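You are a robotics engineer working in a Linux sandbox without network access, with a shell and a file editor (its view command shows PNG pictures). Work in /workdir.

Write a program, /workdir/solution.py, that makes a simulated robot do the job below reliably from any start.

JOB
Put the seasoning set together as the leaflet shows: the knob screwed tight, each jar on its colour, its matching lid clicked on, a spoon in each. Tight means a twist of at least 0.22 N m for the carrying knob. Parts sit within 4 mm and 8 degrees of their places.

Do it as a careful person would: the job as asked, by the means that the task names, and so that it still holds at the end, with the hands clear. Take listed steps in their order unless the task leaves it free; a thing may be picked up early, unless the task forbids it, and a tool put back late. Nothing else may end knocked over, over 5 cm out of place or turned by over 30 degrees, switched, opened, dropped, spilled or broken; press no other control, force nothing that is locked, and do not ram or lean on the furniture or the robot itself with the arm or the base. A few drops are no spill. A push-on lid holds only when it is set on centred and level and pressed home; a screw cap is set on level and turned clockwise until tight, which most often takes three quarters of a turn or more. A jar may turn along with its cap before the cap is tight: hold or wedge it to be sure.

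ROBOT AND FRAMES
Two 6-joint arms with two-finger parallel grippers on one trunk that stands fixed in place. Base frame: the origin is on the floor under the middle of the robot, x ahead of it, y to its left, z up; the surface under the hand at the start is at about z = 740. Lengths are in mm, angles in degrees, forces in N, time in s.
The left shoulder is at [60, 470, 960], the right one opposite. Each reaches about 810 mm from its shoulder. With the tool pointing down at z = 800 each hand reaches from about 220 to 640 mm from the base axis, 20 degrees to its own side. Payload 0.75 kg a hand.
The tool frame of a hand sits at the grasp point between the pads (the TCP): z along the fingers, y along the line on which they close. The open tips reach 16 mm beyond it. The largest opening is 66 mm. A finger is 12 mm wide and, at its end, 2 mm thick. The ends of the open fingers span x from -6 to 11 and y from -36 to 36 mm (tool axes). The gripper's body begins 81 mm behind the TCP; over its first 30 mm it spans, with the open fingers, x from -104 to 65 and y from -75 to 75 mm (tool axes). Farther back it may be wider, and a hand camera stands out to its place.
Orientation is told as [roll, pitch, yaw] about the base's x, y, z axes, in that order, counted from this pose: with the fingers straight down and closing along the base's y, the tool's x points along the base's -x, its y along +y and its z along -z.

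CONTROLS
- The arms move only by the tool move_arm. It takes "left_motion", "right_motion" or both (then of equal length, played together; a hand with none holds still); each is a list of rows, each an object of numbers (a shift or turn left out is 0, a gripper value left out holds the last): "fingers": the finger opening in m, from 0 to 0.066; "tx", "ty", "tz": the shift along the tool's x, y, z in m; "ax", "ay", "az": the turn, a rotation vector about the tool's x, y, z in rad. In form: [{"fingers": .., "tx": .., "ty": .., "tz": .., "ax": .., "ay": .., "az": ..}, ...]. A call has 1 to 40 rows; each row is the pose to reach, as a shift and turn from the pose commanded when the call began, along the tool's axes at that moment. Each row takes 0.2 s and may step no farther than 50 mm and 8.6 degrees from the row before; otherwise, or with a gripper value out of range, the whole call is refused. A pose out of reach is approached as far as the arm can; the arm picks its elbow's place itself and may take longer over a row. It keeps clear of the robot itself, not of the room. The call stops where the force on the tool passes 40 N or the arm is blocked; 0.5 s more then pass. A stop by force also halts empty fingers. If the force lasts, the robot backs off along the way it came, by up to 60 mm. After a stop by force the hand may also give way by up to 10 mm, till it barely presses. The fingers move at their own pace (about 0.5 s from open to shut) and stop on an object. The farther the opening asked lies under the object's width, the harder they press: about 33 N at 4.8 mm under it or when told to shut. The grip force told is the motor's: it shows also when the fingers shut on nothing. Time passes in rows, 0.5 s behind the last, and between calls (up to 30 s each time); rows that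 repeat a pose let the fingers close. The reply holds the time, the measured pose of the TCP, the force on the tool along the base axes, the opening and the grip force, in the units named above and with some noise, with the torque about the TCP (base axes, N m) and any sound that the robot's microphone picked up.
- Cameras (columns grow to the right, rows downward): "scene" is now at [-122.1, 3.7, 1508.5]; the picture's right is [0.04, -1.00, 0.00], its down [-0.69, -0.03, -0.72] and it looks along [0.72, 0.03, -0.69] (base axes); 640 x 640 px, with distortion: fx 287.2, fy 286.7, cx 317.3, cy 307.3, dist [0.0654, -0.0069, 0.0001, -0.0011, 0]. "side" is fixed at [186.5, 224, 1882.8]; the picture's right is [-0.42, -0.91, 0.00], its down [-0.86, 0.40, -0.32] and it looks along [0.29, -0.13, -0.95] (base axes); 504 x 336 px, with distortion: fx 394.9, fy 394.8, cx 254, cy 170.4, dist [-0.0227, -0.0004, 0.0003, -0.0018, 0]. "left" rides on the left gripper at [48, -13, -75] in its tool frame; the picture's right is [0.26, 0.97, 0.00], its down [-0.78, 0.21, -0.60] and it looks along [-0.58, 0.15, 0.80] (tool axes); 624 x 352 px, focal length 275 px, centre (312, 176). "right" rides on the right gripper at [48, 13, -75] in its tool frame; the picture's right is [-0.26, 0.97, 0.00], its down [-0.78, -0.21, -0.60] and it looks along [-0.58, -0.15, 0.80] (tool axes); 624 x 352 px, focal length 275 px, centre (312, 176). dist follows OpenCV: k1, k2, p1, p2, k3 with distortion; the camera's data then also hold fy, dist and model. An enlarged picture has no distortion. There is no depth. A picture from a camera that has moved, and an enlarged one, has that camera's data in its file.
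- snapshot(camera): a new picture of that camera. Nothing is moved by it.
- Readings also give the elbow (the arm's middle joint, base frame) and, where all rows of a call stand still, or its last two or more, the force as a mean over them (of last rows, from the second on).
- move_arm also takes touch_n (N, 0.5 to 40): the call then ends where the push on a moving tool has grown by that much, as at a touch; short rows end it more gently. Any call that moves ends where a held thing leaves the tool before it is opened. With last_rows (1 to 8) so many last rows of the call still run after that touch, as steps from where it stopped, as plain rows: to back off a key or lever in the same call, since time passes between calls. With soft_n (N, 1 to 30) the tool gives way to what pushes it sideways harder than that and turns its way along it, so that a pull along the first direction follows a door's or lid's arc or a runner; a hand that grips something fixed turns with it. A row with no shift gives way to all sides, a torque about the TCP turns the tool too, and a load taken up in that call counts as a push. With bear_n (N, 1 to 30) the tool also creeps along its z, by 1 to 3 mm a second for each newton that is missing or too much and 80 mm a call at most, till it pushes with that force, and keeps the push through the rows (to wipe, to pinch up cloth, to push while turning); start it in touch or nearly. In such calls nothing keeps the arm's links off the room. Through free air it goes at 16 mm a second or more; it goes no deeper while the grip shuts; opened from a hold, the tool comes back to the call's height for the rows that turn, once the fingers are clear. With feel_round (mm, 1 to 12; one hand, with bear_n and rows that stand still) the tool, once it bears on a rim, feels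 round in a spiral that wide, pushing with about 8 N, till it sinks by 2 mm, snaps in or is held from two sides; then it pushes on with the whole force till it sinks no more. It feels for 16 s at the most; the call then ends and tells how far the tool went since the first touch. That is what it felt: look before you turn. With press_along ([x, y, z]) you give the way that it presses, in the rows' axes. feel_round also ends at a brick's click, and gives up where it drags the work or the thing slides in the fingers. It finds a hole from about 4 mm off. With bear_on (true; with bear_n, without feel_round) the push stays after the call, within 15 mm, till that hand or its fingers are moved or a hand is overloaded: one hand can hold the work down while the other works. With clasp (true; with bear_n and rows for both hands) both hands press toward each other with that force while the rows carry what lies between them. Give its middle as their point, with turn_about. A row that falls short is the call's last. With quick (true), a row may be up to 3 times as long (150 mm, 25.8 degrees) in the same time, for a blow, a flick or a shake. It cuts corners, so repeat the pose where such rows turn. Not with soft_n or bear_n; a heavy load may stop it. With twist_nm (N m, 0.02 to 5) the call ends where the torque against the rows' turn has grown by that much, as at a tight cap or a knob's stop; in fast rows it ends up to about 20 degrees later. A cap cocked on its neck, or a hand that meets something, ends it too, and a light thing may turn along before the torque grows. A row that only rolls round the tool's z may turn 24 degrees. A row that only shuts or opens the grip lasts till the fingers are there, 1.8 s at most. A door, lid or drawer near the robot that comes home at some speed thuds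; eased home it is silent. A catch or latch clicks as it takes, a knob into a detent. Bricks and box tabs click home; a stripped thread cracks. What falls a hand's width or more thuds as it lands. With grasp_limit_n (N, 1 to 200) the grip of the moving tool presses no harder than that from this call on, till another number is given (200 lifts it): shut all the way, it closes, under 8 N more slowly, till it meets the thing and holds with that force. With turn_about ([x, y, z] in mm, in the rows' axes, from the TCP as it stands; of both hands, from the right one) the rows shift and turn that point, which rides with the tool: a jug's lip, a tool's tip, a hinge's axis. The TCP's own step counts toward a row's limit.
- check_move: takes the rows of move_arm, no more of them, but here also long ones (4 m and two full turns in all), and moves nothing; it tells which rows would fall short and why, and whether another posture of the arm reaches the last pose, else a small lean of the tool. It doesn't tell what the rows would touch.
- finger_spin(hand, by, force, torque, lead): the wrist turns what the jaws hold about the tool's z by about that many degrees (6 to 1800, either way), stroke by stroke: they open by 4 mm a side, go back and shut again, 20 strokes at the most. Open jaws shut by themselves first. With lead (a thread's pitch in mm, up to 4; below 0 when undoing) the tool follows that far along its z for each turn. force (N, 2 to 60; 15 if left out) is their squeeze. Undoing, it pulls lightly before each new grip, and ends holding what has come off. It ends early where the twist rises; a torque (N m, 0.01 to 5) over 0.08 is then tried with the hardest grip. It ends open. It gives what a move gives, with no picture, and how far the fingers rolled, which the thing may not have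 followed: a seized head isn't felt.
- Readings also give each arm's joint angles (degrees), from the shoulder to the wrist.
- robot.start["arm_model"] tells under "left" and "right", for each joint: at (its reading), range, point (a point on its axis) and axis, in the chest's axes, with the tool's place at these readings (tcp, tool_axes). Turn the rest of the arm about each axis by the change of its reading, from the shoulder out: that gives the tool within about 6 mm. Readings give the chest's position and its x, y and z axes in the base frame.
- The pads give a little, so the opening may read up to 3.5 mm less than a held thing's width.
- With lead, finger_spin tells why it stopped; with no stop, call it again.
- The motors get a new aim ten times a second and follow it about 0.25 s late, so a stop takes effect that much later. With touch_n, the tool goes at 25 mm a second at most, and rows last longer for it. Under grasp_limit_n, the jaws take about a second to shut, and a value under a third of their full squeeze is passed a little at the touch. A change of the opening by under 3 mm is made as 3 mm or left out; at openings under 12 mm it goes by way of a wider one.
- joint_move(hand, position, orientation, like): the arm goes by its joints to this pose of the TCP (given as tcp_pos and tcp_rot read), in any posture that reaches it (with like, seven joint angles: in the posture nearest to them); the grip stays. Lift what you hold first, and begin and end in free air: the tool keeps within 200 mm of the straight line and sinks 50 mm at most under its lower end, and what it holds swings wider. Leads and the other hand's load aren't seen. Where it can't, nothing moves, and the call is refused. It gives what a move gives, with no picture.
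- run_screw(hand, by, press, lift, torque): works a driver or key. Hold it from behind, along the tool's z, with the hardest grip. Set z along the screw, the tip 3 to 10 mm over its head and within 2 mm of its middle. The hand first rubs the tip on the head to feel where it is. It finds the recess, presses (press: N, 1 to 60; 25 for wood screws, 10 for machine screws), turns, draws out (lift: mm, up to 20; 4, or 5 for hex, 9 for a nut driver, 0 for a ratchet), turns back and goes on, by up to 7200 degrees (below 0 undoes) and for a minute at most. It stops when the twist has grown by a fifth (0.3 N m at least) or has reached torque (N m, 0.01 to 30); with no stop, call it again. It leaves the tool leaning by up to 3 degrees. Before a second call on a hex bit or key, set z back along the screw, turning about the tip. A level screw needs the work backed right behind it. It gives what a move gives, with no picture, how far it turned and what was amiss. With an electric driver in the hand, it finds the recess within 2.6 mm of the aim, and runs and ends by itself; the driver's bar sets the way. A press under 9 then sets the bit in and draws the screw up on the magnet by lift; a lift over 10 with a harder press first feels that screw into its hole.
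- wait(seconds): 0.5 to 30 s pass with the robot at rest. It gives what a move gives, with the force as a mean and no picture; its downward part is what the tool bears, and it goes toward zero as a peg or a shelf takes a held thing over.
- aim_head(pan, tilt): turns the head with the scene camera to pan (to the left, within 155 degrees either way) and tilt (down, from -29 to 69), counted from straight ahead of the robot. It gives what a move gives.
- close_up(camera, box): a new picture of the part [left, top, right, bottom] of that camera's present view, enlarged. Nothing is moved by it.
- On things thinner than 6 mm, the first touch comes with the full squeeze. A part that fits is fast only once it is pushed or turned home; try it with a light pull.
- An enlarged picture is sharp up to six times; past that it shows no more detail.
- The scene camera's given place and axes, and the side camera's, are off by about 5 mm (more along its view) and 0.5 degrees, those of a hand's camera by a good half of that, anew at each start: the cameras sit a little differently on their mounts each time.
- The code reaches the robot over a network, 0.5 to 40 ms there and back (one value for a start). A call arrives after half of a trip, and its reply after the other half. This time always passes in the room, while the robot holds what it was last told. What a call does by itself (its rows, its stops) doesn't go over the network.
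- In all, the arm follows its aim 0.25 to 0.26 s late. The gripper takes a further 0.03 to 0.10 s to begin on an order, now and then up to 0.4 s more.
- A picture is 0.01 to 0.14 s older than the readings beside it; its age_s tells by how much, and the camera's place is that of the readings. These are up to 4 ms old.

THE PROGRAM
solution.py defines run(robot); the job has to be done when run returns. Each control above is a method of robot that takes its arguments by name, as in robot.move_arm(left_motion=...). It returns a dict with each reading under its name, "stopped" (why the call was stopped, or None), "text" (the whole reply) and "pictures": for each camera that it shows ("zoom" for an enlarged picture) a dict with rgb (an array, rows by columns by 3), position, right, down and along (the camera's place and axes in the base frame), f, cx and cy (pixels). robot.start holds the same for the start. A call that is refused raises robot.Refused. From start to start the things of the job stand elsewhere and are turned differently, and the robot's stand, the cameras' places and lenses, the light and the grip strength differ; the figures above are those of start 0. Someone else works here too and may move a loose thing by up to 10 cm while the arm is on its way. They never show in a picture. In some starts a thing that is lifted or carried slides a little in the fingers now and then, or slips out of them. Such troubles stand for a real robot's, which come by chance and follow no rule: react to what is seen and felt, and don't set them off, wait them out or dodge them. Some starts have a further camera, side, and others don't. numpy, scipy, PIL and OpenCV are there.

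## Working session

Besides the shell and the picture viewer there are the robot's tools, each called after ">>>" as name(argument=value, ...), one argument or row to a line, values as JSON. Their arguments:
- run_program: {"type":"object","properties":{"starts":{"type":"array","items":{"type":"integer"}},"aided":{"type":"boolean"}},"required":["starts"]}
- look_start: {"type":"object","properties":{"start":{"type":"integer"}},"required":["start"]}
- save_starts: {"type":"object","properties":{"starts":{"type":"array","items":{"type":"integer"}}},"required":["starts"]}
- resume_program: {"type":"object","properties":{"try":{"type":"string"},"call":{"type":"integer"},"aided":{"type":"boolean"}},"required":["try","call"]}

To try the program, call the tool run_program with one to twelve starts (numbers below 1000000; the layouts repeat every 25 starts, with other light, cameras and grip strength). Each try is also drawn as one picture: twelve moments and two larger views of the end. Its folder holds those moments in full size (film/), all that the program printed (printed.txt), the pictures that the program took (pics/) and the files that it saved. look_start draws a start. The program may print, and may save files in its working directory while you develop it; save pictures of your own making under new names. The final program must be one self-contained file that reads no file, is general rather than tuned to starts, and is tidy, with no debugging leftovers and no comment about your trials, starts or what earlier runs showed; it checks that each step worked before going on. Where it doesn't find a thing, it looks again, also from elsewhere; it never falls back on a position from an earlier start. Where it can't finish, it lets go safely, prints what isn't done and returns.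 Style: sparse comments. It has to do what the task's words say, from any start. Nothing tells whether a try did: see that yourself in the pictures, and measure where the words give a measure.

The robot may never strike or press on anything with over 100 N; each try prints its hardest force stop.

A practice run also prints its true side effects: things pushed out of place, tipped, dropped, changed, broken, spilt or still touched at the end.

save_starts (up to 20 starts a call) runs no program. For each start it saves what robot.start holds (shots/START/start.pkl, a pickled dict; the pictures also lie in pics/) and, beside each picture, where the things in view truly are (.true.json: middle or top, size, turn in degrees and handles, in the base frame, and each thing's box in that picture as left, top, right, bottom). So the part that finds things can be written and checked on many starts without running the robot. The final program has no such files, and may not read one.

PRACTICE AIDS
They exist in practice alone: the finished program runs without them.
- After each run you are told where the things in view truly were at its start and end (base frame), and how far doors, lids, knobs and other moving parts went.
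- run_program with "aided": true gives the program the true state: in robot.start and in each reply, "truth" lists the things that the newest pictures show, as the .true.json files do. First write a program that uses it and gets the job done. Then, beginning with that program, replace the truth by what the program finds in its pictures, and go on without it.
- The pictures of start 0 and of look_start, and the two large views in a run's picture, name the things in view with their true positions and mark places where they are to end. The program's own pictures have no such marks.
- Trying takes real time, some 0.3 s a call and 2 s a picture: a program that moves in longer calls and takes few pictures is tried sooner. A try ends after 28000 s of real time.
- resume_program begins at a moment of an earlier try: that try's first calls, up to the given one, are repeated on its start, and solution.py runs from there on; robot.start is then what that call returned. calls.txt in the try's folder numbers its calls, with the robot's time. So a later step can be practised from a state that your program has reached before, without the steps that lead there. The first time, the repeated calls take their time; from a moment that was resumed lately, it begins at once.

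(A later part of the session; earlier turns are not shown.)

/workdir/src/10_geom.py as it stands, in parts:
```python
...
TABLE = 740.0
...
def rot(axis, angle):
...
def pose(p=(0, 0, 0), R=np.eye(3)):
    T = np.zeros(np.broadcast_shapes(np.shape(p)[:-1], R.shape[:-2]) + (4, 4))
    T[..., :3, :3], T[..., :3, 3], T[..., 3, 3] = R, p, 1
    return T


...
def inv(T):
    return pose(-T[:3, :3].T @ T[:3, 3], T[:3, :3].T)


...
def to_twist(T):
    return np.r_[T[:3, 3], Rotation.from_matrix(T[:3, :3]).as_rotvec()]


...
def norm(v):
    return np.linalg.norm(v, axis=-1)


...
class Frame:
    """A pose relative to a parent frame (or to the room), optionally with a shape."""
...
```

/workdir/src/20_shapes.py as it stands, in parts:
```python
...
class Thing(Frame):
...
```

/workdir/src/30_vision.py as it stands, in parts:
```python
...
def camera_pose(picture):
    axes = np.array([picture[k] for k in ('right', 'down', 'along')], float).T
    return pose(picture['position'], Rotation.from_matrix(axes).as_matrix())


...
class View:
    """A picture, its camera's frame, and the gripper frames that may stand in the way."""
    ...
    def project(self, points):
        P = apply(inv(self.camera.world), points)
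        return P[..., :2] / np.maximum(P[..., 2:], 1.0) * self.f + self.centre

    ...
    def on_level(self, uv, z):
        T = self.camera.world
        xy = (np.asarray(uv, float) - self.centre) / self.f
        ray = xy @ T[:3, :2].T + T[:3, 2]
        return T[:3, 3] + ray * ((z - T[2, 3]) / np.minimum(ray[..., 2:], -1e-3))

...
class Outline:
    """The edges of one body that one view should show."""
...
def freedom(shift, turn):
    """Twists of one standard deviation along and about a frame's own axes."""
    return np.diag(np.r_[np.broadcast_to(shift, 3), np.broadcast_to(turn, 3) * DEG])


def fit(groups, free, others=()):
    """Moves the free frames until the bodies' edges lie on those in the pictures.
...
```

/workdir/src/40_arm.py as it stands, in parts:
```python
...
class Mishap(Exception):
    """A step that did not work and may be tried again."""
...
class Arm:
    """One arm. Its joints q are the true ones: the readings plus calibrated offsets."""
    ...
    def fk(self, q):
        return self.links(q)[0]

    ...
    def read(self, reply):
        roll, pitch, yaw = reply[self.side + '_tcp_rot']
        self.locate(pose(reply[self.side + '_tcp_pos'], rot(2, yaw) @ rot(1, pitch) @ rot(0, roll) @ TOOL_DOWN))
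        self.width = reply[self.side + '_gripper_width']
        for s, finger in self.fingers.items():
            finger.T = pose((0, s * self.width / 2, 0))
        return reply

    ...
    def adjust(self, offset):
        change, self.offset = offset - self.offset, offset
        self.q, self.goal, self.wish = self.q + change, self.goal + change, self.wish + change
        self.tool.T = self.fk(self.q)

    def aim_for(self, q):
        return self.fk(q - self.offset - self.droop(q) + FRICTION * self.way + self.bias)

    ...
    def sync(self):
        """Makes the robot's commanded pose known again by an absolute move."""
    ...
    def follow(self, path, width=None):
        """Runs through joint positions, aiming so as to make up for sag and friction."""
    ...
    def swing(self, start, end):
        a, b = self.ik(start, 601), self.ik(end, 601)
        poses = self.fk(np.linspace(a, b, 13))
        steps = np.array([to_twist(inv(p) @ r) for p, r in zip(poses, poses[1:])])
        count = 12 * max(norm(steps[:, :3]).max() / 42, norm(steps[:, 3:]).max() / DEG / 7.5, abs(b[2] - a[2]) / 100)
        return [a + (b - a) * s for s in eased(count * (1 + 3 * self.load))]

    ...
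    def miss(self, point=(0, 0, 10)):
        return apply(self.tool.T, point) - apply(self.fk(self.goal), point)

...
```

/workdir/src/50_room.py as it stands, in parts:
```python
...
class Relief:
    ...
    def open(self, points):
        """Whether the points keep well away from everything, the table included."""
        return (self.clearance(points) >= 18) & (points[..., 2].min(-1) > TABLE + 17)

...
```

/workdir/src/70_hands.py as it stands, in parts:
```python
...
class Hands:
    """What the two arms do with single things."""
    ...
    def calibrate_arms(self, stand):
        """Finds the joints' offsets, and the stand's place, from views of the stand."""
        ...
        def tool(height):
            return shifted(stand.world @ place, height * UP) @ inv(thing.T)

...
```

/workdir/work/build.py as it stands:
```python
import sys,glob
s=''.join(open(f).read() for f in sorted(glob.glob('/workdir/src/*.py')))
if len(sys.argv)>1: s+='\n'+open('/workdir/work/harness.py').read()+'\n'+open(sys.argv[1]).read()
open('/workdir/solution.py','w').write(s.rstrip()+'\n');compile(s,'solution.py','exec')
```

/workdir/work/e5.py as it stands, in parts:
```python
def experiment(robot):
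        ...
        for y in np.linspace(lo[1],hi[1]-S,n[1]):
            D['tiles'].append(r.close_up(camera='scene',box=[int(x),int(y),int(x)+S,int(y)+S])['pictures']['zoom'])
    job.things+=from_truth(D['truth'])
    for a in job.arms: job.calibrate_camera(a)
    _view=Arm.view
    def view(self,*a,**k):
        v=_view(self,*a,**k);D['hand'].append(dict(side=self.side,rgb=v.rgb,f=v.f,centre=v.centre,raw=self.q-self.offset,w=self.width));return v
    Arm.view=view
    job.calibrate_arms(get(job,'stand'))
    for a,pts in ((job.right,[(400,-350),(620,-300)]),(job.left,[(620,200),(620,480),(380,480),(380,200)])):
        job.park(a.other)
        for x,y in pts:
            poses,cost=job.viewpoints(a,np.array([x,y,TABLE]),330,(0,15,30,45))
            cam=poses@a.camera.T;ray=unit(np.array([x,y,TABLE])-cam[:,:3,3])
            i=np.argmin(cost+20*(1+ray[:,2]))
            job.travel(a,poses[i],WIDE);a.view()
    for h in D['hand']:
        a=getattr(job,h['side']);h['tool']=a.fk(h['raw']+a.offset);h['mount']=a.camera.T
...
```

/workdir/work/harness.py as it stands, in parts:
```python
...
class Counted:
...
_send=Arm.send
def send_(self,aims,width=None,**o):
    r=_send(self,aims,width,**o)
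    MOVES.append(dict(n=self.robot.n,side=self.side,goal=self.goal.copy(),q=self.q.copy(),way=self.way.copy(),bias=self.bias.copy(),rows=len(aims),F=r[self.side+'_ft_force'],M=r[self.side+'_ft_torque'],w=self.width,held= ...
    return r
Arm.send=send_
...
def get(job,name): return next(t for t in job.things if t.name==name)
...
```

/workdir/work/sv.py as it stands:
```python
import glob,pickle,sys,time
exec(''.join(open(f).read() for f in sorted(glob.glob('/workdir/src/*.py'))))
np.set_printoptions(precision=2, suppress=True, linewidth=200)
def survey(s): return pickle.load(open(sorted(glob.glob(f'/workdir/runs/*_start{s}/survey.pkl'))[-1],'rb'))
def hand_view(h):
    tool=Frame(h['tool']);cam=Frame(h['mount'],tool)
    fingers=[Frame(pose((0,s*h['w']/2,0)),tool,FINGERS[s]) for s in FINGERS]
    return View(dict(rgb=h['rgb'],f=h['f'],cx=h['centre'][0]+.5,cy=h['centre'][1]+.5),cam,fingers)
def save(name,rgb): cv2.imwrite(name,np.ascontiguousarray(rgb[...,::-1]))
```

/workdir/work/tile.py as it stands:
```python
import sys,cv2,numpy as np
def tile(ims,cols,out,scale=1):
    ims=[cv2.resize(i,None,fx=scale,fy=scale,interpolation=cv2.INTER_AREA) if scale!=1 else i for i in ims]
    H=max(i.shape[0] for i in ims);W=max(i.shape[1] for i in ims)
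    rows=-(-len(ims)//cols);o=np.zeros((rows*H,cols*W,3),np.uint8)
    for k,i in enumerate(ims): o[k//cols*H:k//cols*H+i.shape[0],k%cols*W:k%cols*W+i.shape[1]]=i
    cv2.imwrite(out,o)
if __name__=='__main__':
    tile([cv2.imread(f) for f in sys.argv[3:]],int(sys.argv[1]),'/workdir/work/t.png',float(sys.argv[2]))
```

```bash
cd /workdir; python3 - <<'EOF'
s=open('work/harness.py').read()
s=s.replace("""    r=_send(self,aims,width,**o)
""","""    r=_send(self,aims,width,**o)
    if norm(self.tool.T[:3,3]-aims[-1][:3,3])>35 and not r['stopped']: print('FAR',self.robot.n,r['text'][:500])
""")
open('work/harness.py','w').write(s)
s=open('work/e5.py').read()
s=s.replace("    job.calibrate_arms(get(job,'stand'))\n","""    def follow(self,*a,_f=Arm.follow,**k):
        _f(self,*a,**k)
        if norm(self.miss())>30: raise Mishap('short')
    Arm.follow=follow
    job.calibrate_arms(get(job,'stand'))
""")
open('work/e5.py','w').write(s)
EOF
python3 work/build.py work/e5.py
```

```text
(no output)
```

>>> run_program(
  starts=[6],
  aided=true,
)

```text
start 6: the program ran to its end; ended at 89 s after 59 calls; force stops 0; side effects: none; picture: runs/020_start6/film.png
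truly, at the start (base frame, mm): seasoning stand base middle [386.0, 18.0, 815.0], turned -99.0 degrees; short spacer middle [302.0, 465.0, 751.0], turned -164.0 degrees; jar guard middle [434.0, 224.0, 754.0], turned -92.0 degrees; long spacer middle [262.0, -26.0, 775.0], turned -119.0 degrees; red spoon jar middle [563.0, -55.0, 775.0], turned -53.0 degrees; stopper spoon middle [618.0, 374.0, 756.0], turned 32.0 degrees; yellow spoon jar middle [359.0, -125.0, 775.0], turned -168.0 degrees; stopper spoon middle [400.0, 481.0, 755.0], turned -115.0 degrees; green spoon jar middle [210.0, -210.0, 775.0], turned -173.0 degrees; stopper spoon middle [578.0, 267.0, 756.0], turned -161.0 degrees; blue spoon jar middle [422.0, -259.0, 775.0], turned -114.0 degrees; stopper spoon middle [489.0, 466.0, 756.0], turned 81.0 degrees; carrying knob middle [510.0, -130.0, 756.0], turned 150.0 degrees; red jar lid middle [307.0, -264.0, 747.0], turned -65.0 degrees; yellow jar lid middle [394.0, -354.0, 747.0], turned -2.0 degrees; green jar lid middle [295.0, -383.0, 747.0], turned -95.0 degrees
truly, at the end (base frame, mm): seasoning stand base middle [386.0, 18.0, 815.0], turned -99.0 degrees; short spacer middle [302.0, 465.0, 751.0], turned -164.0 degrees; jar guard middle [434.0, 224.0, 754.0], turned -92.0 degrees; long spacer middle [262.0, -26.0, 775.0], turned -119.0 degrees; red spoon jar middle [563.0, -55.0, 775.0], turned -53.0 degrees; stopper spoon middle [618.0, 374.0, 756.0], turned 32.0 degrees; yellow spoon jar middle [359.0, -125.0, 775.0], turned -168.0 degrees; stopper spoon middle [400.0, 481.0, 755.0], turned -115.0 degrees; green spoon jar middle [210.0, -210.0, 775.0], turned -173.0 degrees; stopper spoon middle [578.0, 267.0, 756.0], turned -161.0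 degrees; blue spoon jar middle [422.0, -259.0, 775.0], turned -114.0 degrees; stopper spoon middle [489.0, 466.0, 756.0], turned 81.0 degrees; carrying knob middle [510.0, -130.0, 756.0], turned 150.0 degrees; red jar lid middle [307.0, -264.0, 747.0], turned -65.0 degrees; yellow jar lid middle [394.0, -354.0, 747.0], turned -2.0 degrees; green jar lid middle [295.0, -383.0, 747.0], turned -95.0 degrees
[ 66.64 260.95] [560.49 413.35] 124 [5 2]
offsets [ 0.35 -0.21  0.61 -1.1   0.05  1.75 -0.16 -0.28  0.46  0.16  1.01  0.61  0.38 -4.42  0.4 ] misfit [1.9 1.4 1.7 1.  0.7 1.1 0.6 0.8 0.6 1.2 1.  0.7]
89.2 16
```

```bash
cd /workdir; cat > work/e6.py <<'EOF'
def experiment(robot):
    robot.start['pictures']={h:dict(position=[0,0,0],right=[1,0,0],down=[0,1,0],along=[0,0,1]) for h in('left','right')}
    job=Hands(Counted(robot));a=job.right
    a.adjust(np.array([-0.11,-0.25,0.43,0.04,0.91,0.84]))
    a.sync()
    path=a.swing(a.fk(np.array([40.58,11.68,129.11,90.71,23.56,-116.63])),a.fk(np.array([82.18,20.33,111.3,-62.01,47.57,41.03])))
    def rows(path):
        return [dict(zip(('tx','ty','tz','ax','ay','az'),(to_twist(inv(a.aim)@a.aim_for(q))*[1e-3,1e-3,1e-3,1,1,1]).tolist())) for q in path]
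    print(robot.check_move(right_motion=rows(path))['text'][:900])
    for q in path[6:12]: print(q.round(),a.fk(q)[:3,3].round())
    a.follow(path);print(job.robot.last['text'][:400],a.miss())
EOF
python3 work/build.py work/e6.py
```

```text
(no output)
```

>>> resume_program(
  try="019_start6",
  call=37,
  aided=true,
)

```text
start 6: the program ran to its end; ended at 59 s after 3 calls; force stops 0; side effects: none; picture: runs/021_start6/film.png
truly, at the start (base frame, mm): seasoning stand base middle [386.0, 18.0, 815.0], turned -99.0 degrees; short spacer middle [302.0, 465.0, 751.0], turned -164.0 degrees; jar guard middle [434.0, 224.0, 754.0], turned -92.0 degrees; long spacer middle [262.0, -26.0, 775.0], turned -119.0 degrees; red spoon jar middle [563.0, -55.0, 775.0], turned -53.0 degrees; stopper spoon middle [618.0, 374.0, 756.0], turned 32.0 degrees; yellow spoon jar middle [359.0, -125.0, 775.0], turned -168.0 degrees; stopper spoon middle [400.0, 481.0, 755.0], turned -115.0 degrees; green spoon jar middle [210.0, -210.0, 775.0], turned -173.0 degrees; stopper spoon middle [578.0, 267.0, 756.0], turned -161.0 degrees; blue spoon jar middle [422.0, -259.0, 775.0], turned -114.0 degrees; stopper spoon middle [489.0, 466.0, 756.0], turned 81.0 degrees; carrying knob middle [510.0, -130.0, 756.0], turned 150.0 degrees; red jar lid middle [307.0, -264.0, 747.0], turned -65.0 degrees; yellow jar lid middle [394.0, -354.0, 747.0], turned -2.0 degrees; green jar lid middle [295.0, -383.0, 747.0], turned -95.0 degrees
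truly, at the end (base frame, mm): seasoning stand base middle [386.0, 18.0, 815.0], turned -99.0 degrees; short spacer middle [302.0, 465.0, 751.0], turned -164.0 degrees; jar guard middle [434.0, 224.0, 754.0], turned -92.0 degrees; long spacer middle [262.0, -26.0, 775.0], turned -119.0 degrees; red spoon jar middle [563.0, -55.0, 775.0], turned -53.0 degrees; stopper spoon middle [618.0, 374.0, 756.0], turned 32.0 degrees; yellow spoon jar middle [359.0, -125.0, 775.0], turned -168.0 degrees; stopper spoon middle [400.0, 481.0, 755.0], turned -115.0 degrees; green spoon jar middle [210.0, -210.0, 775.0], turned -173.0 degrees; stopper spoon middle [578.0, 267.0, 756.0], turned -161.0 degrees; blue spoon jar middle [422.0, -259.0, 775.0], turned -114.0 degrees; stopper spoon middle [489.0, 466.0, 756.0], turned 81.0 degrees; carrying knob middle [510.0, -130.0, 756.0], turned 150.0 degrees; red jar lid middle [307.0, -264.0, 747.0], turned -65.0 degrees; yellow jar lid middle [394.0, -354.0, 747.0], turned -2.0 degrees; green jar lid middle [295.0, -383.0, 747.0], turned -95.0 degrees
right hand would fall short: row 10, 11, 12 (row 10: the arm would meet the robot's body; short by 5.0 mm and 7.0 degrees; another posture of the arm reaches the last pose)
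[ 57.  15. 122.  31.  33. -55.] [ 224. -117.  828.]
[ 59.  16. 121.  22.  34. -46.] [ 219. -120.  823.]
[ 62.  16. 120.  13.  36. -37.] [ 216. -124.  820.]
[ 64.  17. 119.   4.  37. -28.] [ 217. -126.  818.]
[ 67.  17. 118.  -5.  39. -18.] [ 220. -126.  819.]
[ 69.  18. 117. -13.  40.  -9.] [ 226. -123.  821.]
FAR 2 t: 59.4
left_tcp_pos: [299.8, 563.8, 1043.2]
left_tcp_rot: [1.4, 0.0, 1.5]
left_ft_force: [3.3, 1.6, -0.3]
left_ft_torque: [-0.01, -0.05, -0.01]
left_gripper_width: 66.1
left_finger_force: 0.1
left_joint angles: [-20.4, -19.3, 0.0, 113.2, -1.3, 85.8, -18.8]
left_elbow: [19.0, 454.9, 1263.0]
right_tcp_pos: [221.3, -116.4, 822.5]
right_tcp_rot: [4.1, -15.2, 88.1]
right_ft_force: [-3.3, -6.1, 0.7]
right_ft_torque: [0.16, -0.09, -0.04]
right_gripper_width: 66.1
right_finger_force: 0.1
right_joint an
t: 59.4
left_tcp_pos: [299.8, 563.8, 1043.2]
left_tcp_rot: [1.4, 0.0, 1.5]
left_ft_force: [3.3, 1.6, -0.3]
left_ft_torque: [-0.01, -0.05, -0.01]
left_gripper_width: 66.1
left_finger_force: 0.1
left_joint angles: [-20.4, -19.3, 0.0, 113.2, -1.3, 85.8, -18.8]
left_elbow: [19.0, 454.9, 1263.0]
right_tcp_pos: [221.3, -116.4, 822.5]
right_tcp_rot: [4.1, -15.2, 88.1]
right_ft_force: [-3.3, -6.1, 0.7]
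ri [-37.92 -67.95 -60.56]
```

```bash
cd /workdir; cat > /tmp/a.py <<'EOF'
exec(open('/workdir/work/sv.py').read())
ims=[h['rgb'] for s in (0,2) for h in survey(s)['hand'][-6:]]
save('work/t.png',np.vstack([np.hstack(ims[i:i+3]) for i in range(0,12,3)]))
print([t for t in survey(0)['truth'] if 'spoon' in t['name'] and 'jar' not in t['name']][:2])
print({t['name'] for s in range(15) for t in survey(s)['truth']+survey(s)['truth2']})
EOF
python3 /tmp/a.py
```

```text
[{'name': 'stopper spoon', 'centre': [563.0, 540.0, 755.0], 'size': [25.0, 25.0, 78.0], 'yaw': -12.0, 'tilt': 101, 'foot_top_z': [734.0, 777.0]}, {'name': 'stopper spoon', 'centre': [420.0, 459.0, 756.0], 'size': [25.0, 25.0, 78.0], 'yaw': 104.0, 'tilt': 101, 'foot_top_z': [736.0, 775.0]}]
{'green jar lid', 'stopper spoon', 'jar guard', 'blue spoon jar', 'red spoon jar', 'seasoning stand base', 'long spacer', 'short spacer', 'green spoon jar', 'yellow spoon jar', 'carrying knob', 'blue jar lid', 'yellow jar lid', 'red jar lid'}
```

View /workdir/work/t.png

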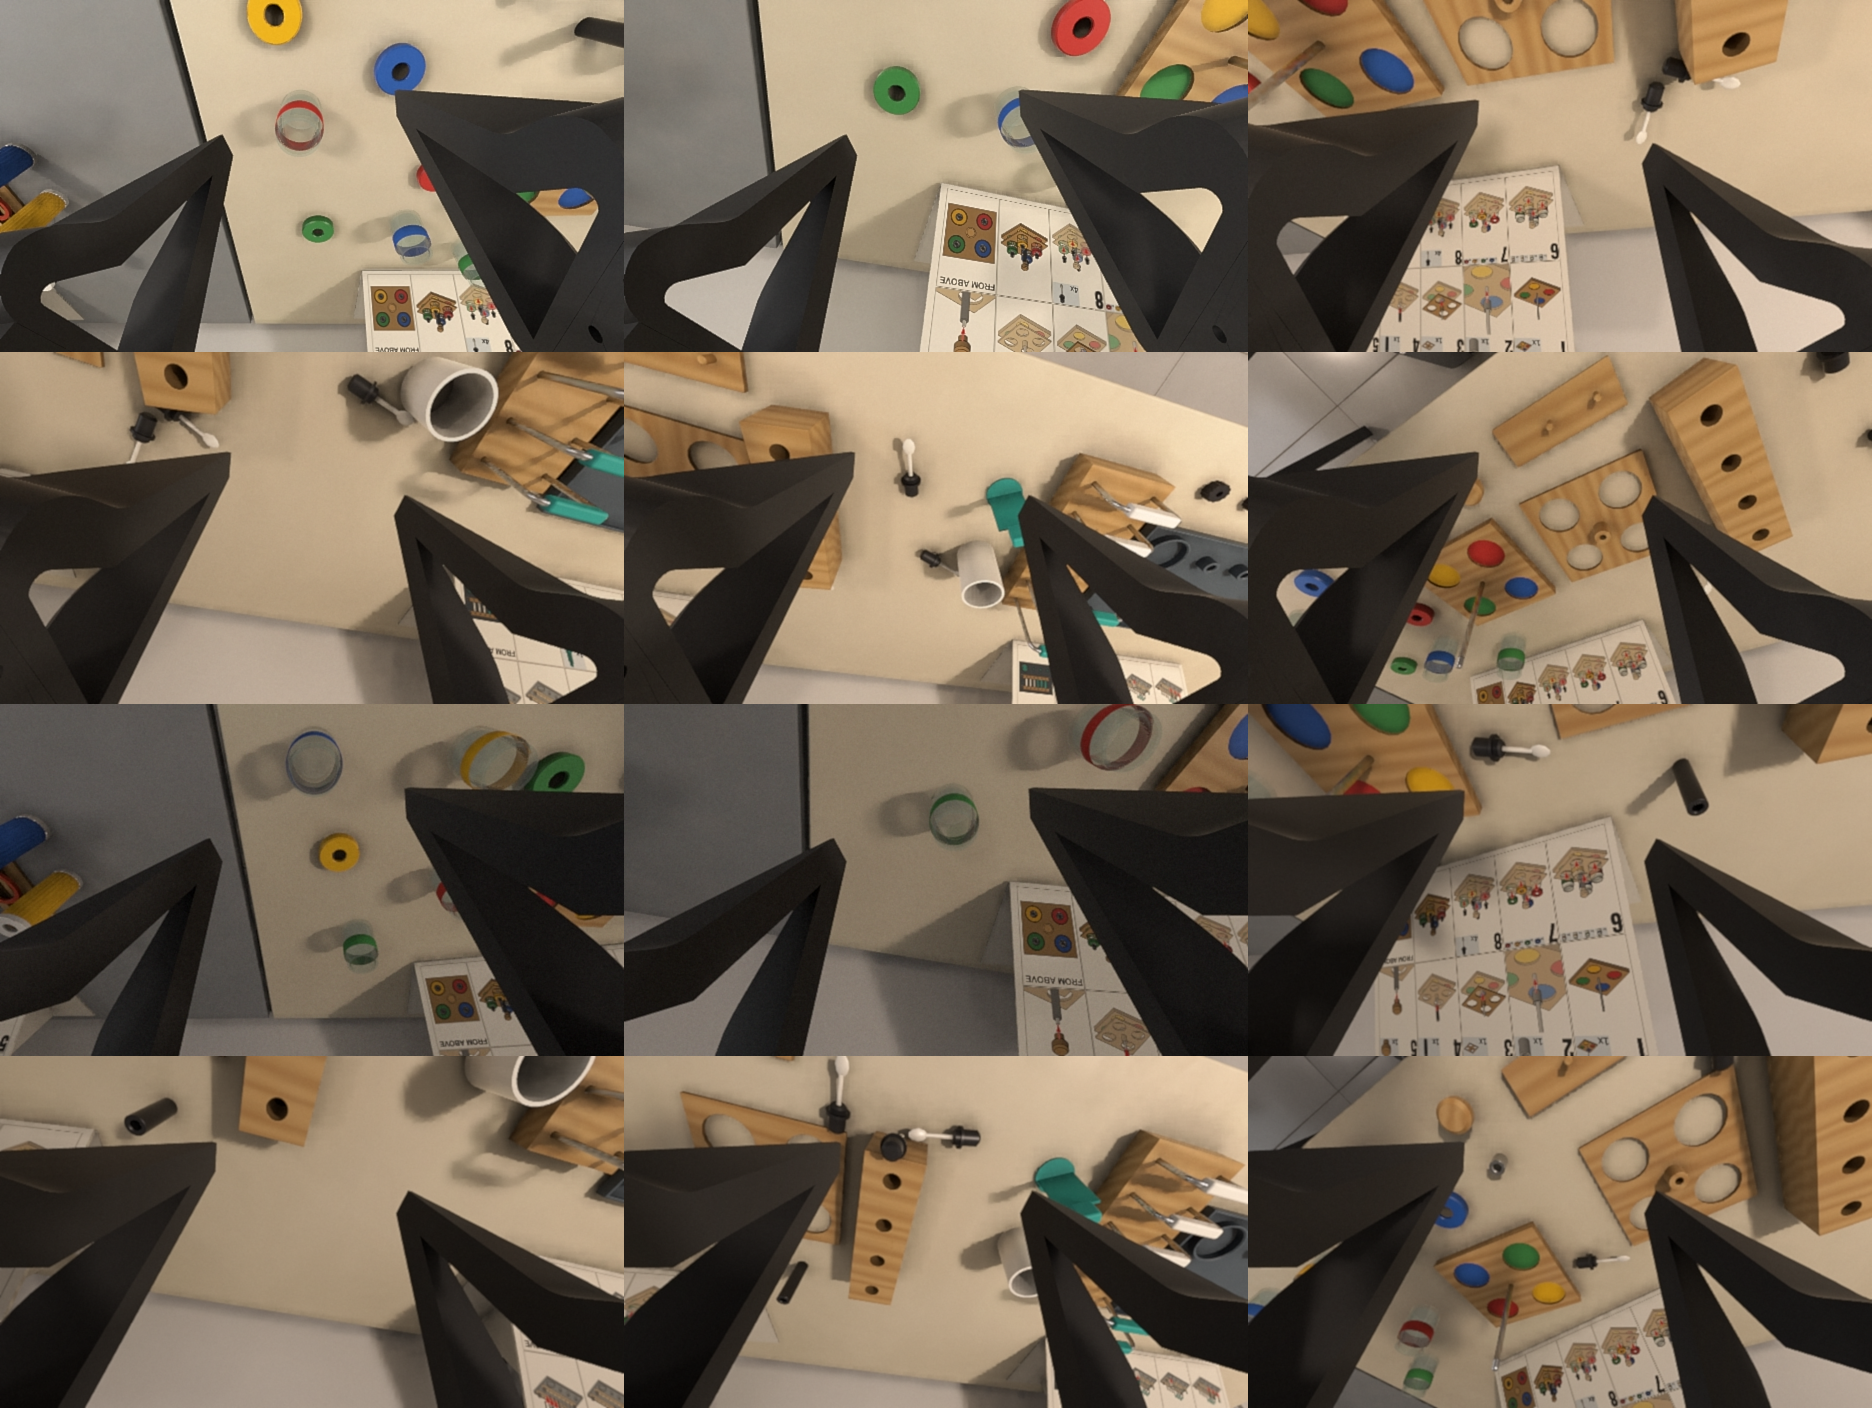

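```bash
cd /workdir; cat >> work/sv.py <<'EOF'
def mosaic(tiles,f=1200):
    corners=np.array([[(np.array(c)-(t['cx'],t['cy']))/t['f']*f for c in ((0,0),t['rgb'].shape[1::-1])] for t in tiles])
    lo,hi=corners[:,0].min(0),corners[:,1].max(0);size=tuple((hi-lo).astype(int))
    out=np.zeros(size[::-1]+(3,),np.uint8)
    for t,c in zip(tiles,corners):
        s=f/t['f'];M=np.c_[np.eye(2)*s,c[0]-lo+(s-1)/2]
        cv2.warpAffine(t['rgb'],M,size,out,cv2.INTER_LINEAR,cv2.BORDER_TRANSPARENT)
    return View(dict(rgb=out,f=f,cx=-lo[0],cy=-lo[1]),Frame(camera_pose(tiles[0])))
EOF
cat > /tmp/a.py <<'EOF'
exec(open('/workdir/work/sv.py').read())
ims=[cv2.resize(mosaic(survey(s)['tiles']).rgb[:,200:-200],(940,376),interpolation=cv2.INTER_AREA) for s in (1,3,4,5,6,7,9,11,12,13)]
save('work/t.png',np.vstack([np.hstack(ims[i:i+2]) for i in range(0,10,2)]))
EOF
python3 /tmp/a.py
```

```text
(no output)
```

View /workdir/work/t.png

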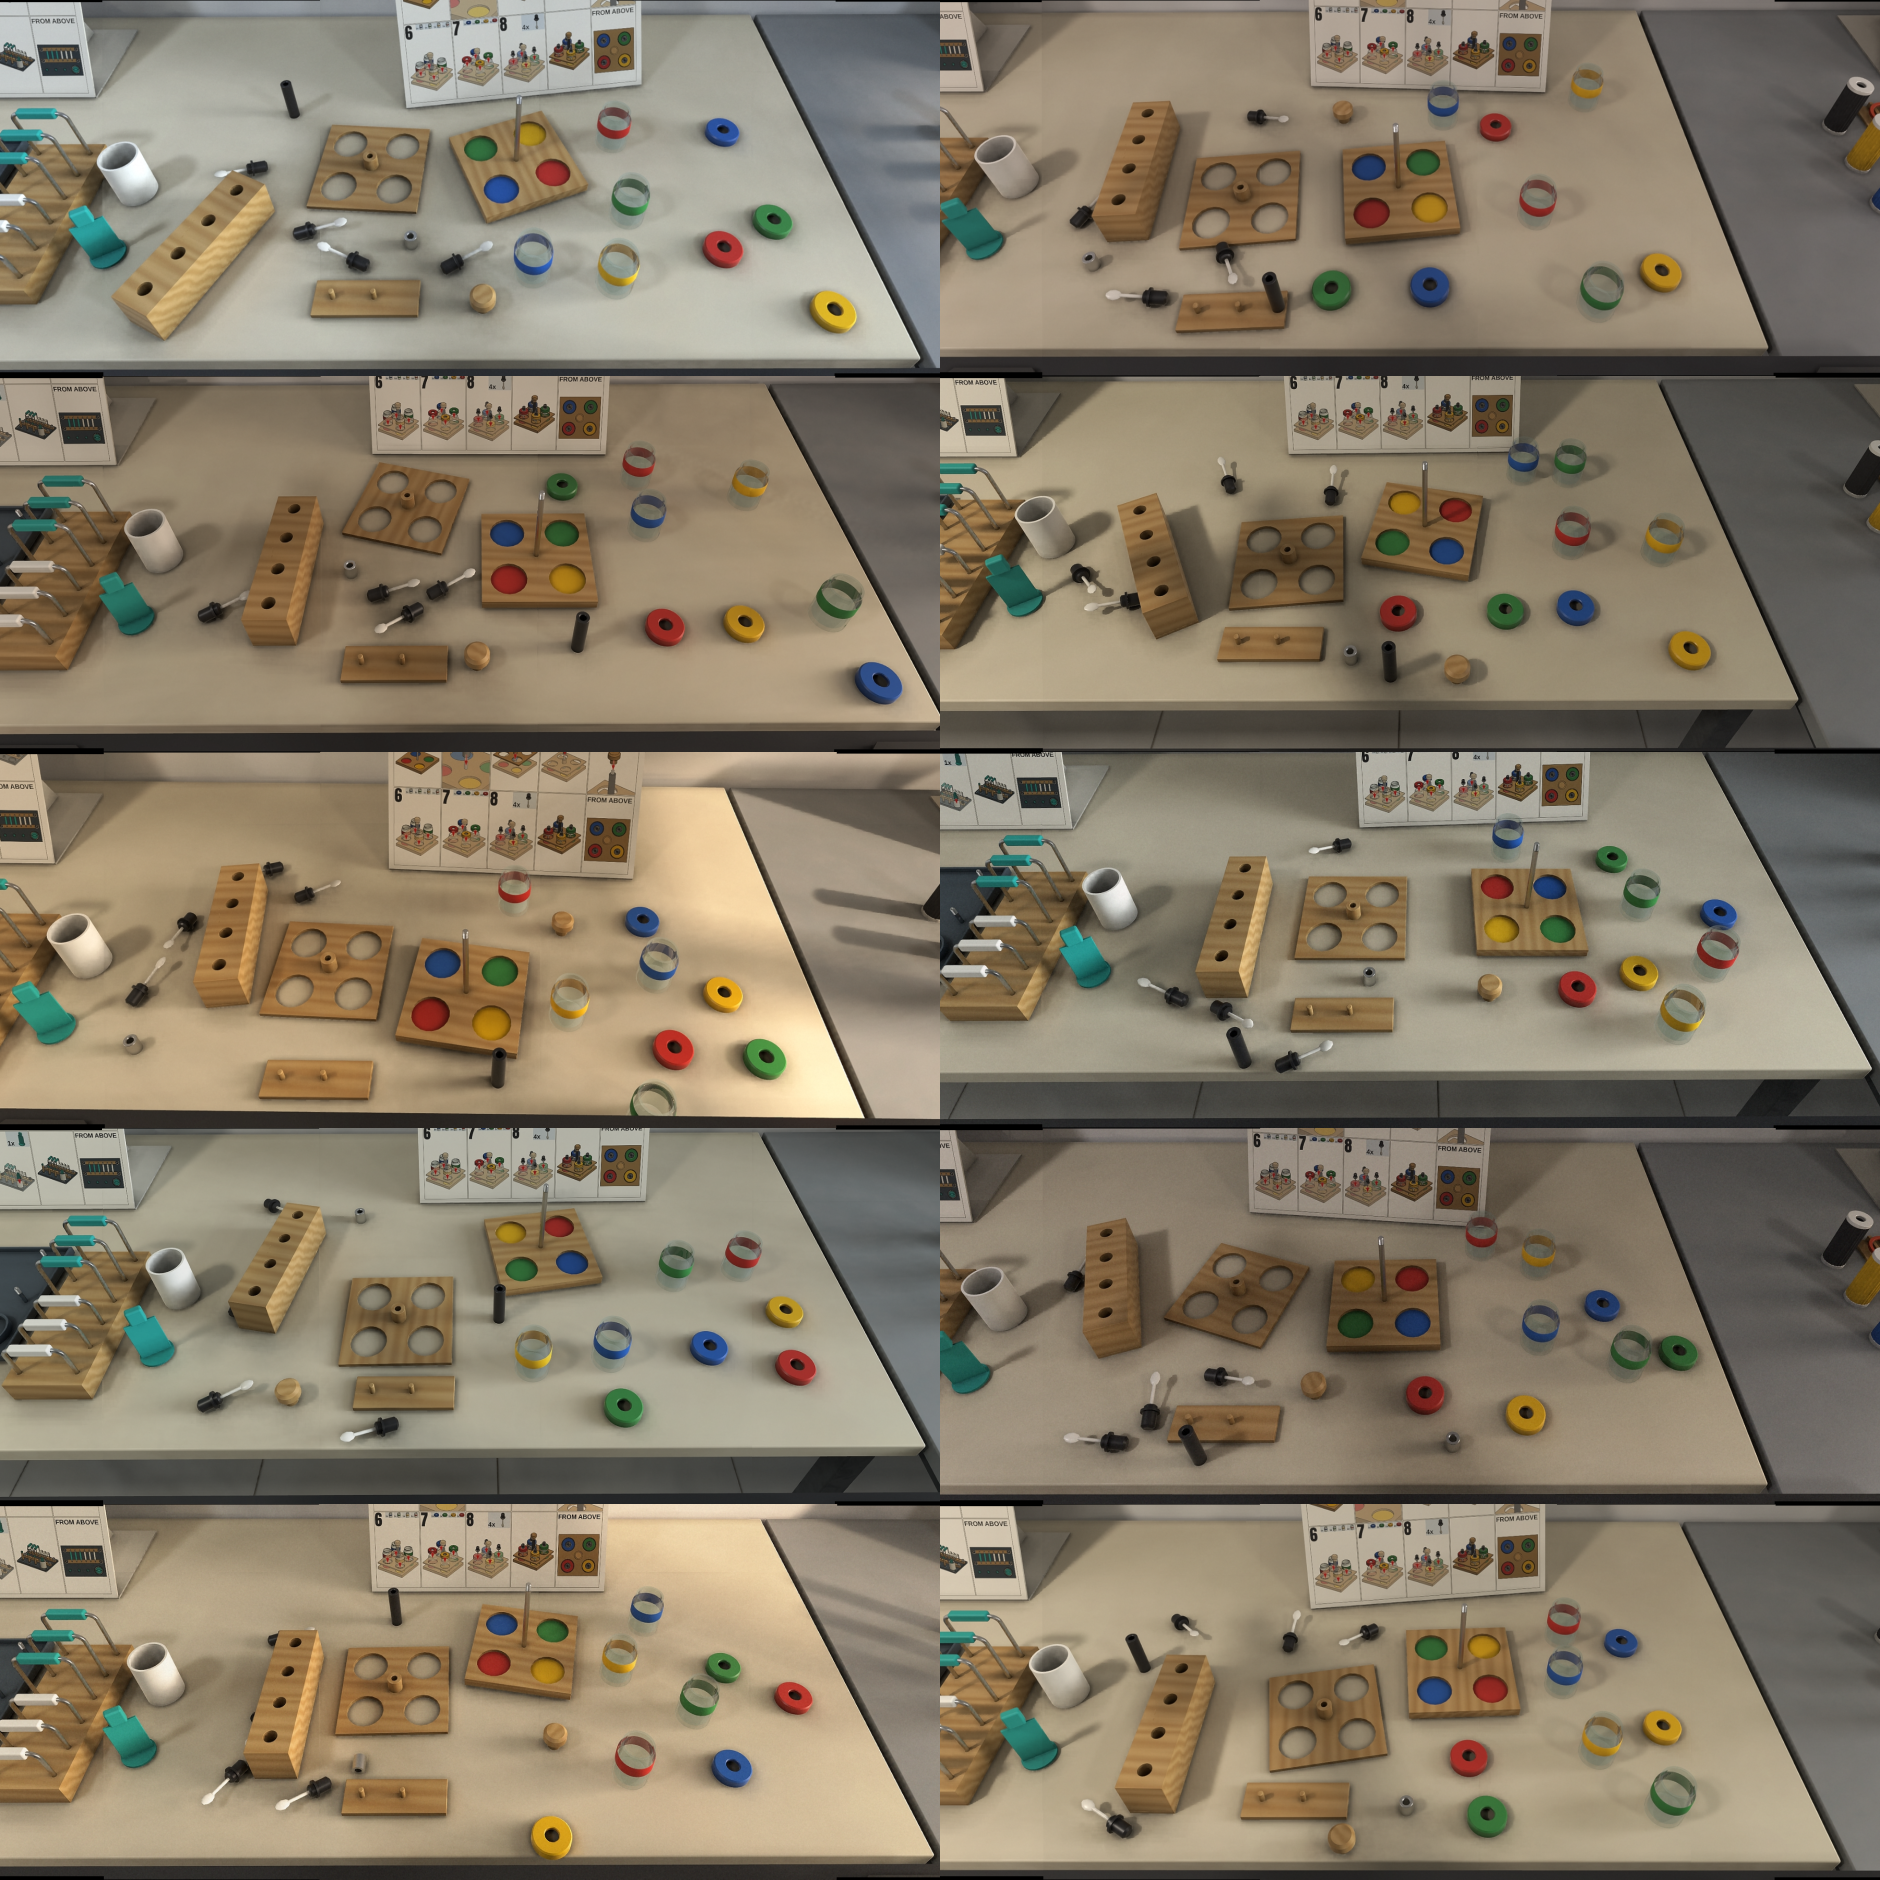

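```bash
cd /workdir; cat > /tmp/a.py <<'EOF'
exec(open('/workdir/work/sv.py').read())
def tones(view):
    logs=np.log(cv2.GaussianBlur(view.rgb.astype(np.float32),(0,0),1.0)+6)
    tone=np.dstack([logs[...,0]-logs[...,1],logs[...,1]-logs[...,2],logs.mean(2)])
    small=tone[::4,::4]
    uv=np.stack(np.meshgrid(np.arange(0,view.size[0],4),np.arange(0,view.size[1],4)),-1)
    P=view.on_level(uv,TABLE)
    on=(np.abs(P[...,0]-480)<230)&(np.abs(P[...,1])<480)
    ref=np.median(small[on],0)
    for tol,s in((.06,25),(.045,14),(.04,10)):
        w=(np.exp(-.5*(((small-ref)/(tol,tol,.3))**2).sum(-1))*((np.abs(P[...,0]-500)<330)&(np.abs(P[...,1]-50)<620))).astype(np.float32)
        ref=(cv2.GaussianBlur(small*w[...,None],(0,0),s)+.02*ref)/(cv2.GaussianBlur(w,(0,0),s)+.02)[...,None]
        ref=ref.astype(np.float32)
    return tone-cv2.resize(ref,tuple(view.size))
ims=[]
for s in (1,6,11,12):
    v=mosaic(survey(s)['tiles']);t=tones(v)
    a=np.clip(128+np.dstack([t[...,0]*500,t[...,1]*500,0*t[...,2]]),0,255).astype(np.uint8)
    b=np.clip(128+np.dstack([t[...,2]*120]*3),0,255).astype(np.uint8)
    ims.append(np.hstack([cv2.resize(i[:,200:-200],(940,376),interpolation=cv2.INTER_AREA) for i in (a,b)]))
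save('work/t.png',np.vstack(ims))
EOF
python3 /tmp/a.py
```

```text
(no output)
```

View /workdir/work/t.png

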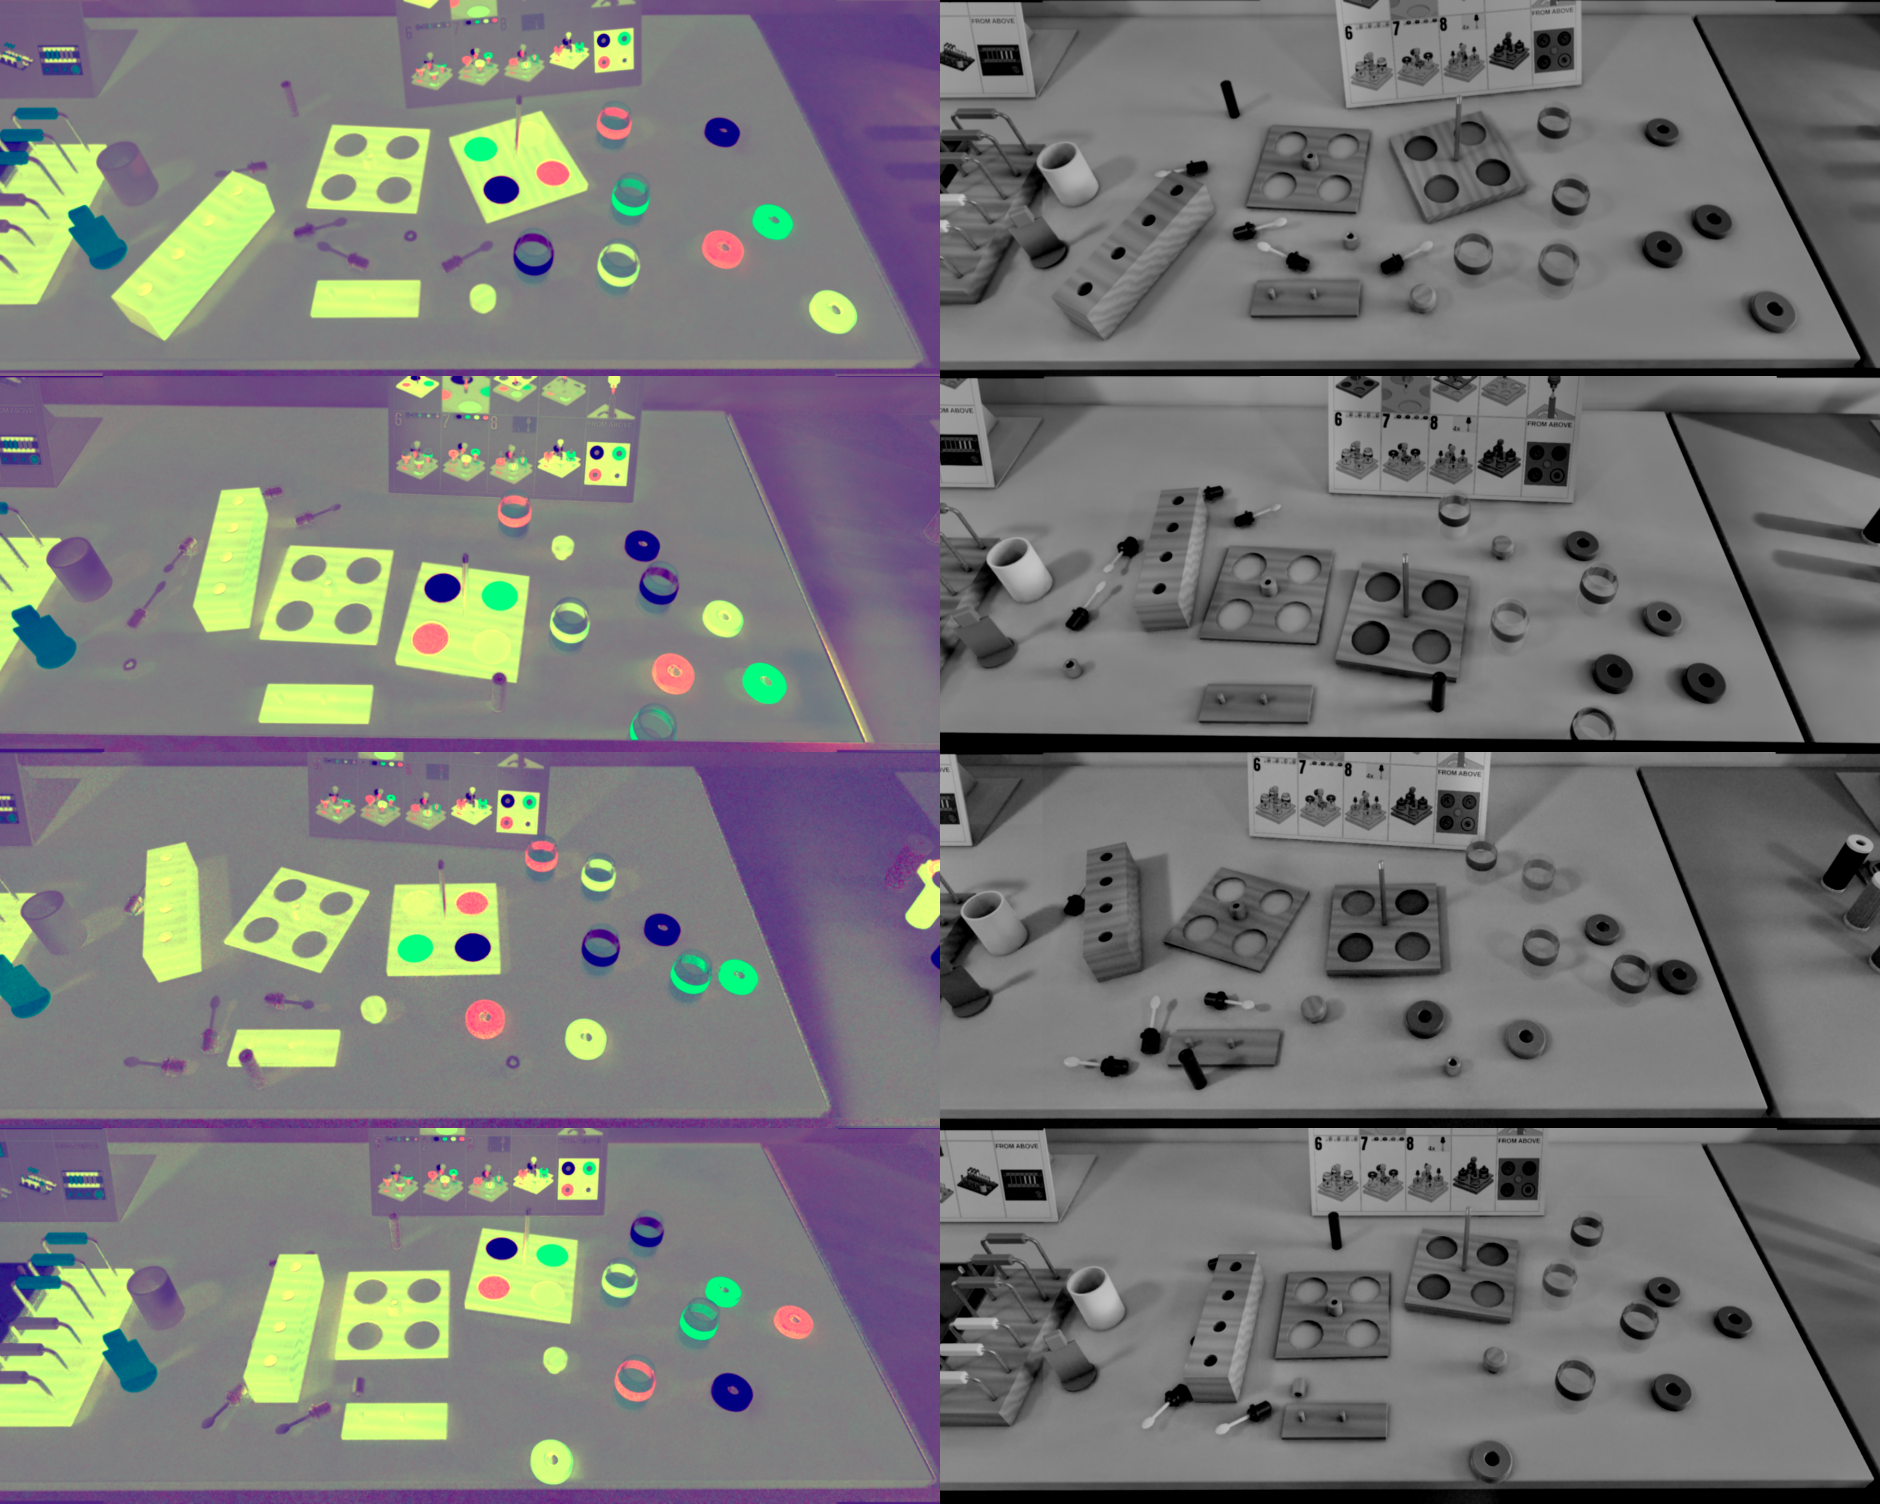

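```bash
cd /workdir; cat >> work/sv.py <<'EOF'
NAMES={'seasoning stand base':'stand','short spacer':'short spacer','jar guard':'guard','long spacer':'long spacer','carrying knob':'knob'}
def true_things(D):
    out=[];seen=set()
    for t in D['truth']+D['truth2']:
        n=t['name'];c=np.array(t['centre']);key=(n,tuple(c))
        if key in seen: continue
        seen.add(key)
        kind=NAMES.get(n) or ('spoon' if n=='stopper spoon' else n.split()[-1]);col=n.split()[0] if kind in('jar','lid') else None
        R=rot(2,t['yaw'])@rot(1,t.get('tilt',0))
        h={'stand':150,'guard':28}.get(kind,t['size'][2])
        out.append(Thing(kind,pose(c-R[:,2]*h/2,R),col))
    return out
def scene(D):
    v=mosaic(D['tiles']);big=[t for t in true_things(D) if t.kind in('stand','guard','lid')]
    for r in(15,0): fit([(v,big,r)],{v.camera:freedom(5,.5)})
    return v
def overlay(v,things,im=None,col=(0,255,0)):
    im=np.ascontiguousarray(v.rgb.copy()) if im is None else im
    for t in things:
        for p in Outline(v,t,things,3).uv:
            if np.abs(p).max()<1e4: cv2.circle(im,(int(p[0]*16),int(p[1]*16)),10,col,-1,cv2.LINE_AA,4)
    return im
EOF
cat > /tmp/a.py <<'EOF'
exec(open('/workdir/work/sv.py').read())
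ims=[]
for s in (0,1,4,7,11,13):
    D=survey(s);v=scene(D);T=true_things(D)
    for t in [t for t in T if t.kind=='spoon'][:4]:
        c=v.project(t.middle).astype(int);k=4
        im=cv2.resize(v.rgb[max(c[1]-55,0):c[1]+55,c[0]-55:c[0]+55],None,fx=2.8,fy=2.8,interpolation=cv2.INTER_CUBIC)
        for p in Outline(v,t,(),2).uv: cv2.circle(im,tuple((((p-(c-55)+.5)*2.8-.5)*16).astype(int)),10,(0,255,0),-1,cv2.LINE_AA,4)
        ims.append(cv2.resize(im,(308,308)))
save('work/t.png',np.vstack([np.hstack(ims[i:i+6]) for i in range(0,18,6)]))
EOF
python3 /tmp/a.py; grep -n "def calibrate" -A32 work/dev.py | head -60
```

```text
19:def calibrate(make,par,problems,rounds=4,sig=1.5,verbose=True):
20-    """problems: list of (groups,free) whose bodies have .key; make(par)->{key:shape}"""
21-    par=dict(par);names=list(par);p0=np.array([par[n] for n in names],float)
22-    T0=[{f:f.T.copy() for f in free} for g,free in problems]
23-    for it in range(rounds):
24-        sh=make(par);H=np.eye(len(names))/sig**2;b=-(np.array([par[n] for n in names])-p0)/sig**2;sup=[]
25-        alts=[make({**par,n:par[n]+0.05}) for n in names]
26-        for (groups,free),t0 in zip(problems,T0):
27-            for f in free: f.T=t0[f].copy()
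28-            for v,bs,r in groups:
29-                for x in bs: x.shape=sh[x.key]
30-            outs,_=fit(groups,free)
31-            if not outs: continue
32-            sup.append(np.mean([o.support() for o in outs]))
33-            if sup[-1]<0.4: continue
34-            Js=[];rs=[];ws=[]
35-            for o in outs:
36-                o.place();off,st=o.find_edges(6);wd=2.5 if it<rounds//2 else 1.2
37-                w=st*np.exp(-.5*(off/wd)**2);tot=w.sum(1)+1e-9;rs.append((w*off).sum(1)/tot);ws.append(tot/(tot+.3)*.2)
38-                eye=apply(inv(o.body.world),o.view.camera.pos);cols=[]
39-                def res(s):
40-                    P,t=s.edges(eye,.3);i=cKDTree(np.c_[P,3*np.abs(t)]).query(np.c_[o.points,3*np.abs(o.tangents)])[1]
41-                    Q=P[i]+t[i]*((o.points-P[i])*t[i]).sum(1)[:,None]
42-                    return ((o.view.project(apply(o.body.world,Q))-o.uv)*o.normal).sum(1)
43-                r0=res(sh[o.body.key]);sc=o.view.scale(o.xyz.mean(0))
44-                Js.append(np.hstack([np.clip(np.array([(res(a[o.body.key])-r0)/.05 for a in alts]).T,-3*sc,3*sc)]+[o.slope(f)@free[f] for f in free]))
45-            J=np.vstack(Js);r=np.concatenate(rs);w=np.concatenate(ws);n=len(names)
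46-            A=J.T@(J*w[:,None]);g=J.T@(w*r);A[n:,n:]+=np.eye(len(A)-n)
47-            u=np.concatenate([np.linalg.pinv(free[f])@to_twist(inv(t0[f])@f.T) for f in free]);g[n:]-=u
48-            K=A[:n,n:]@np.linalg.inv(A[n:,n:]);H+=A[:n,:n]-K@A[n:,:n];b+=g[:n]-K@g[n:]
49-        d=np.linalg.solve(H,b)
50-        for n,x in zip(names,d): par[n]+=x
51-        if verbose: print(it,'sup',np.round(np.mean(sup),3),len(sup),{n:round(float(par[n]),2) for n in names})
```

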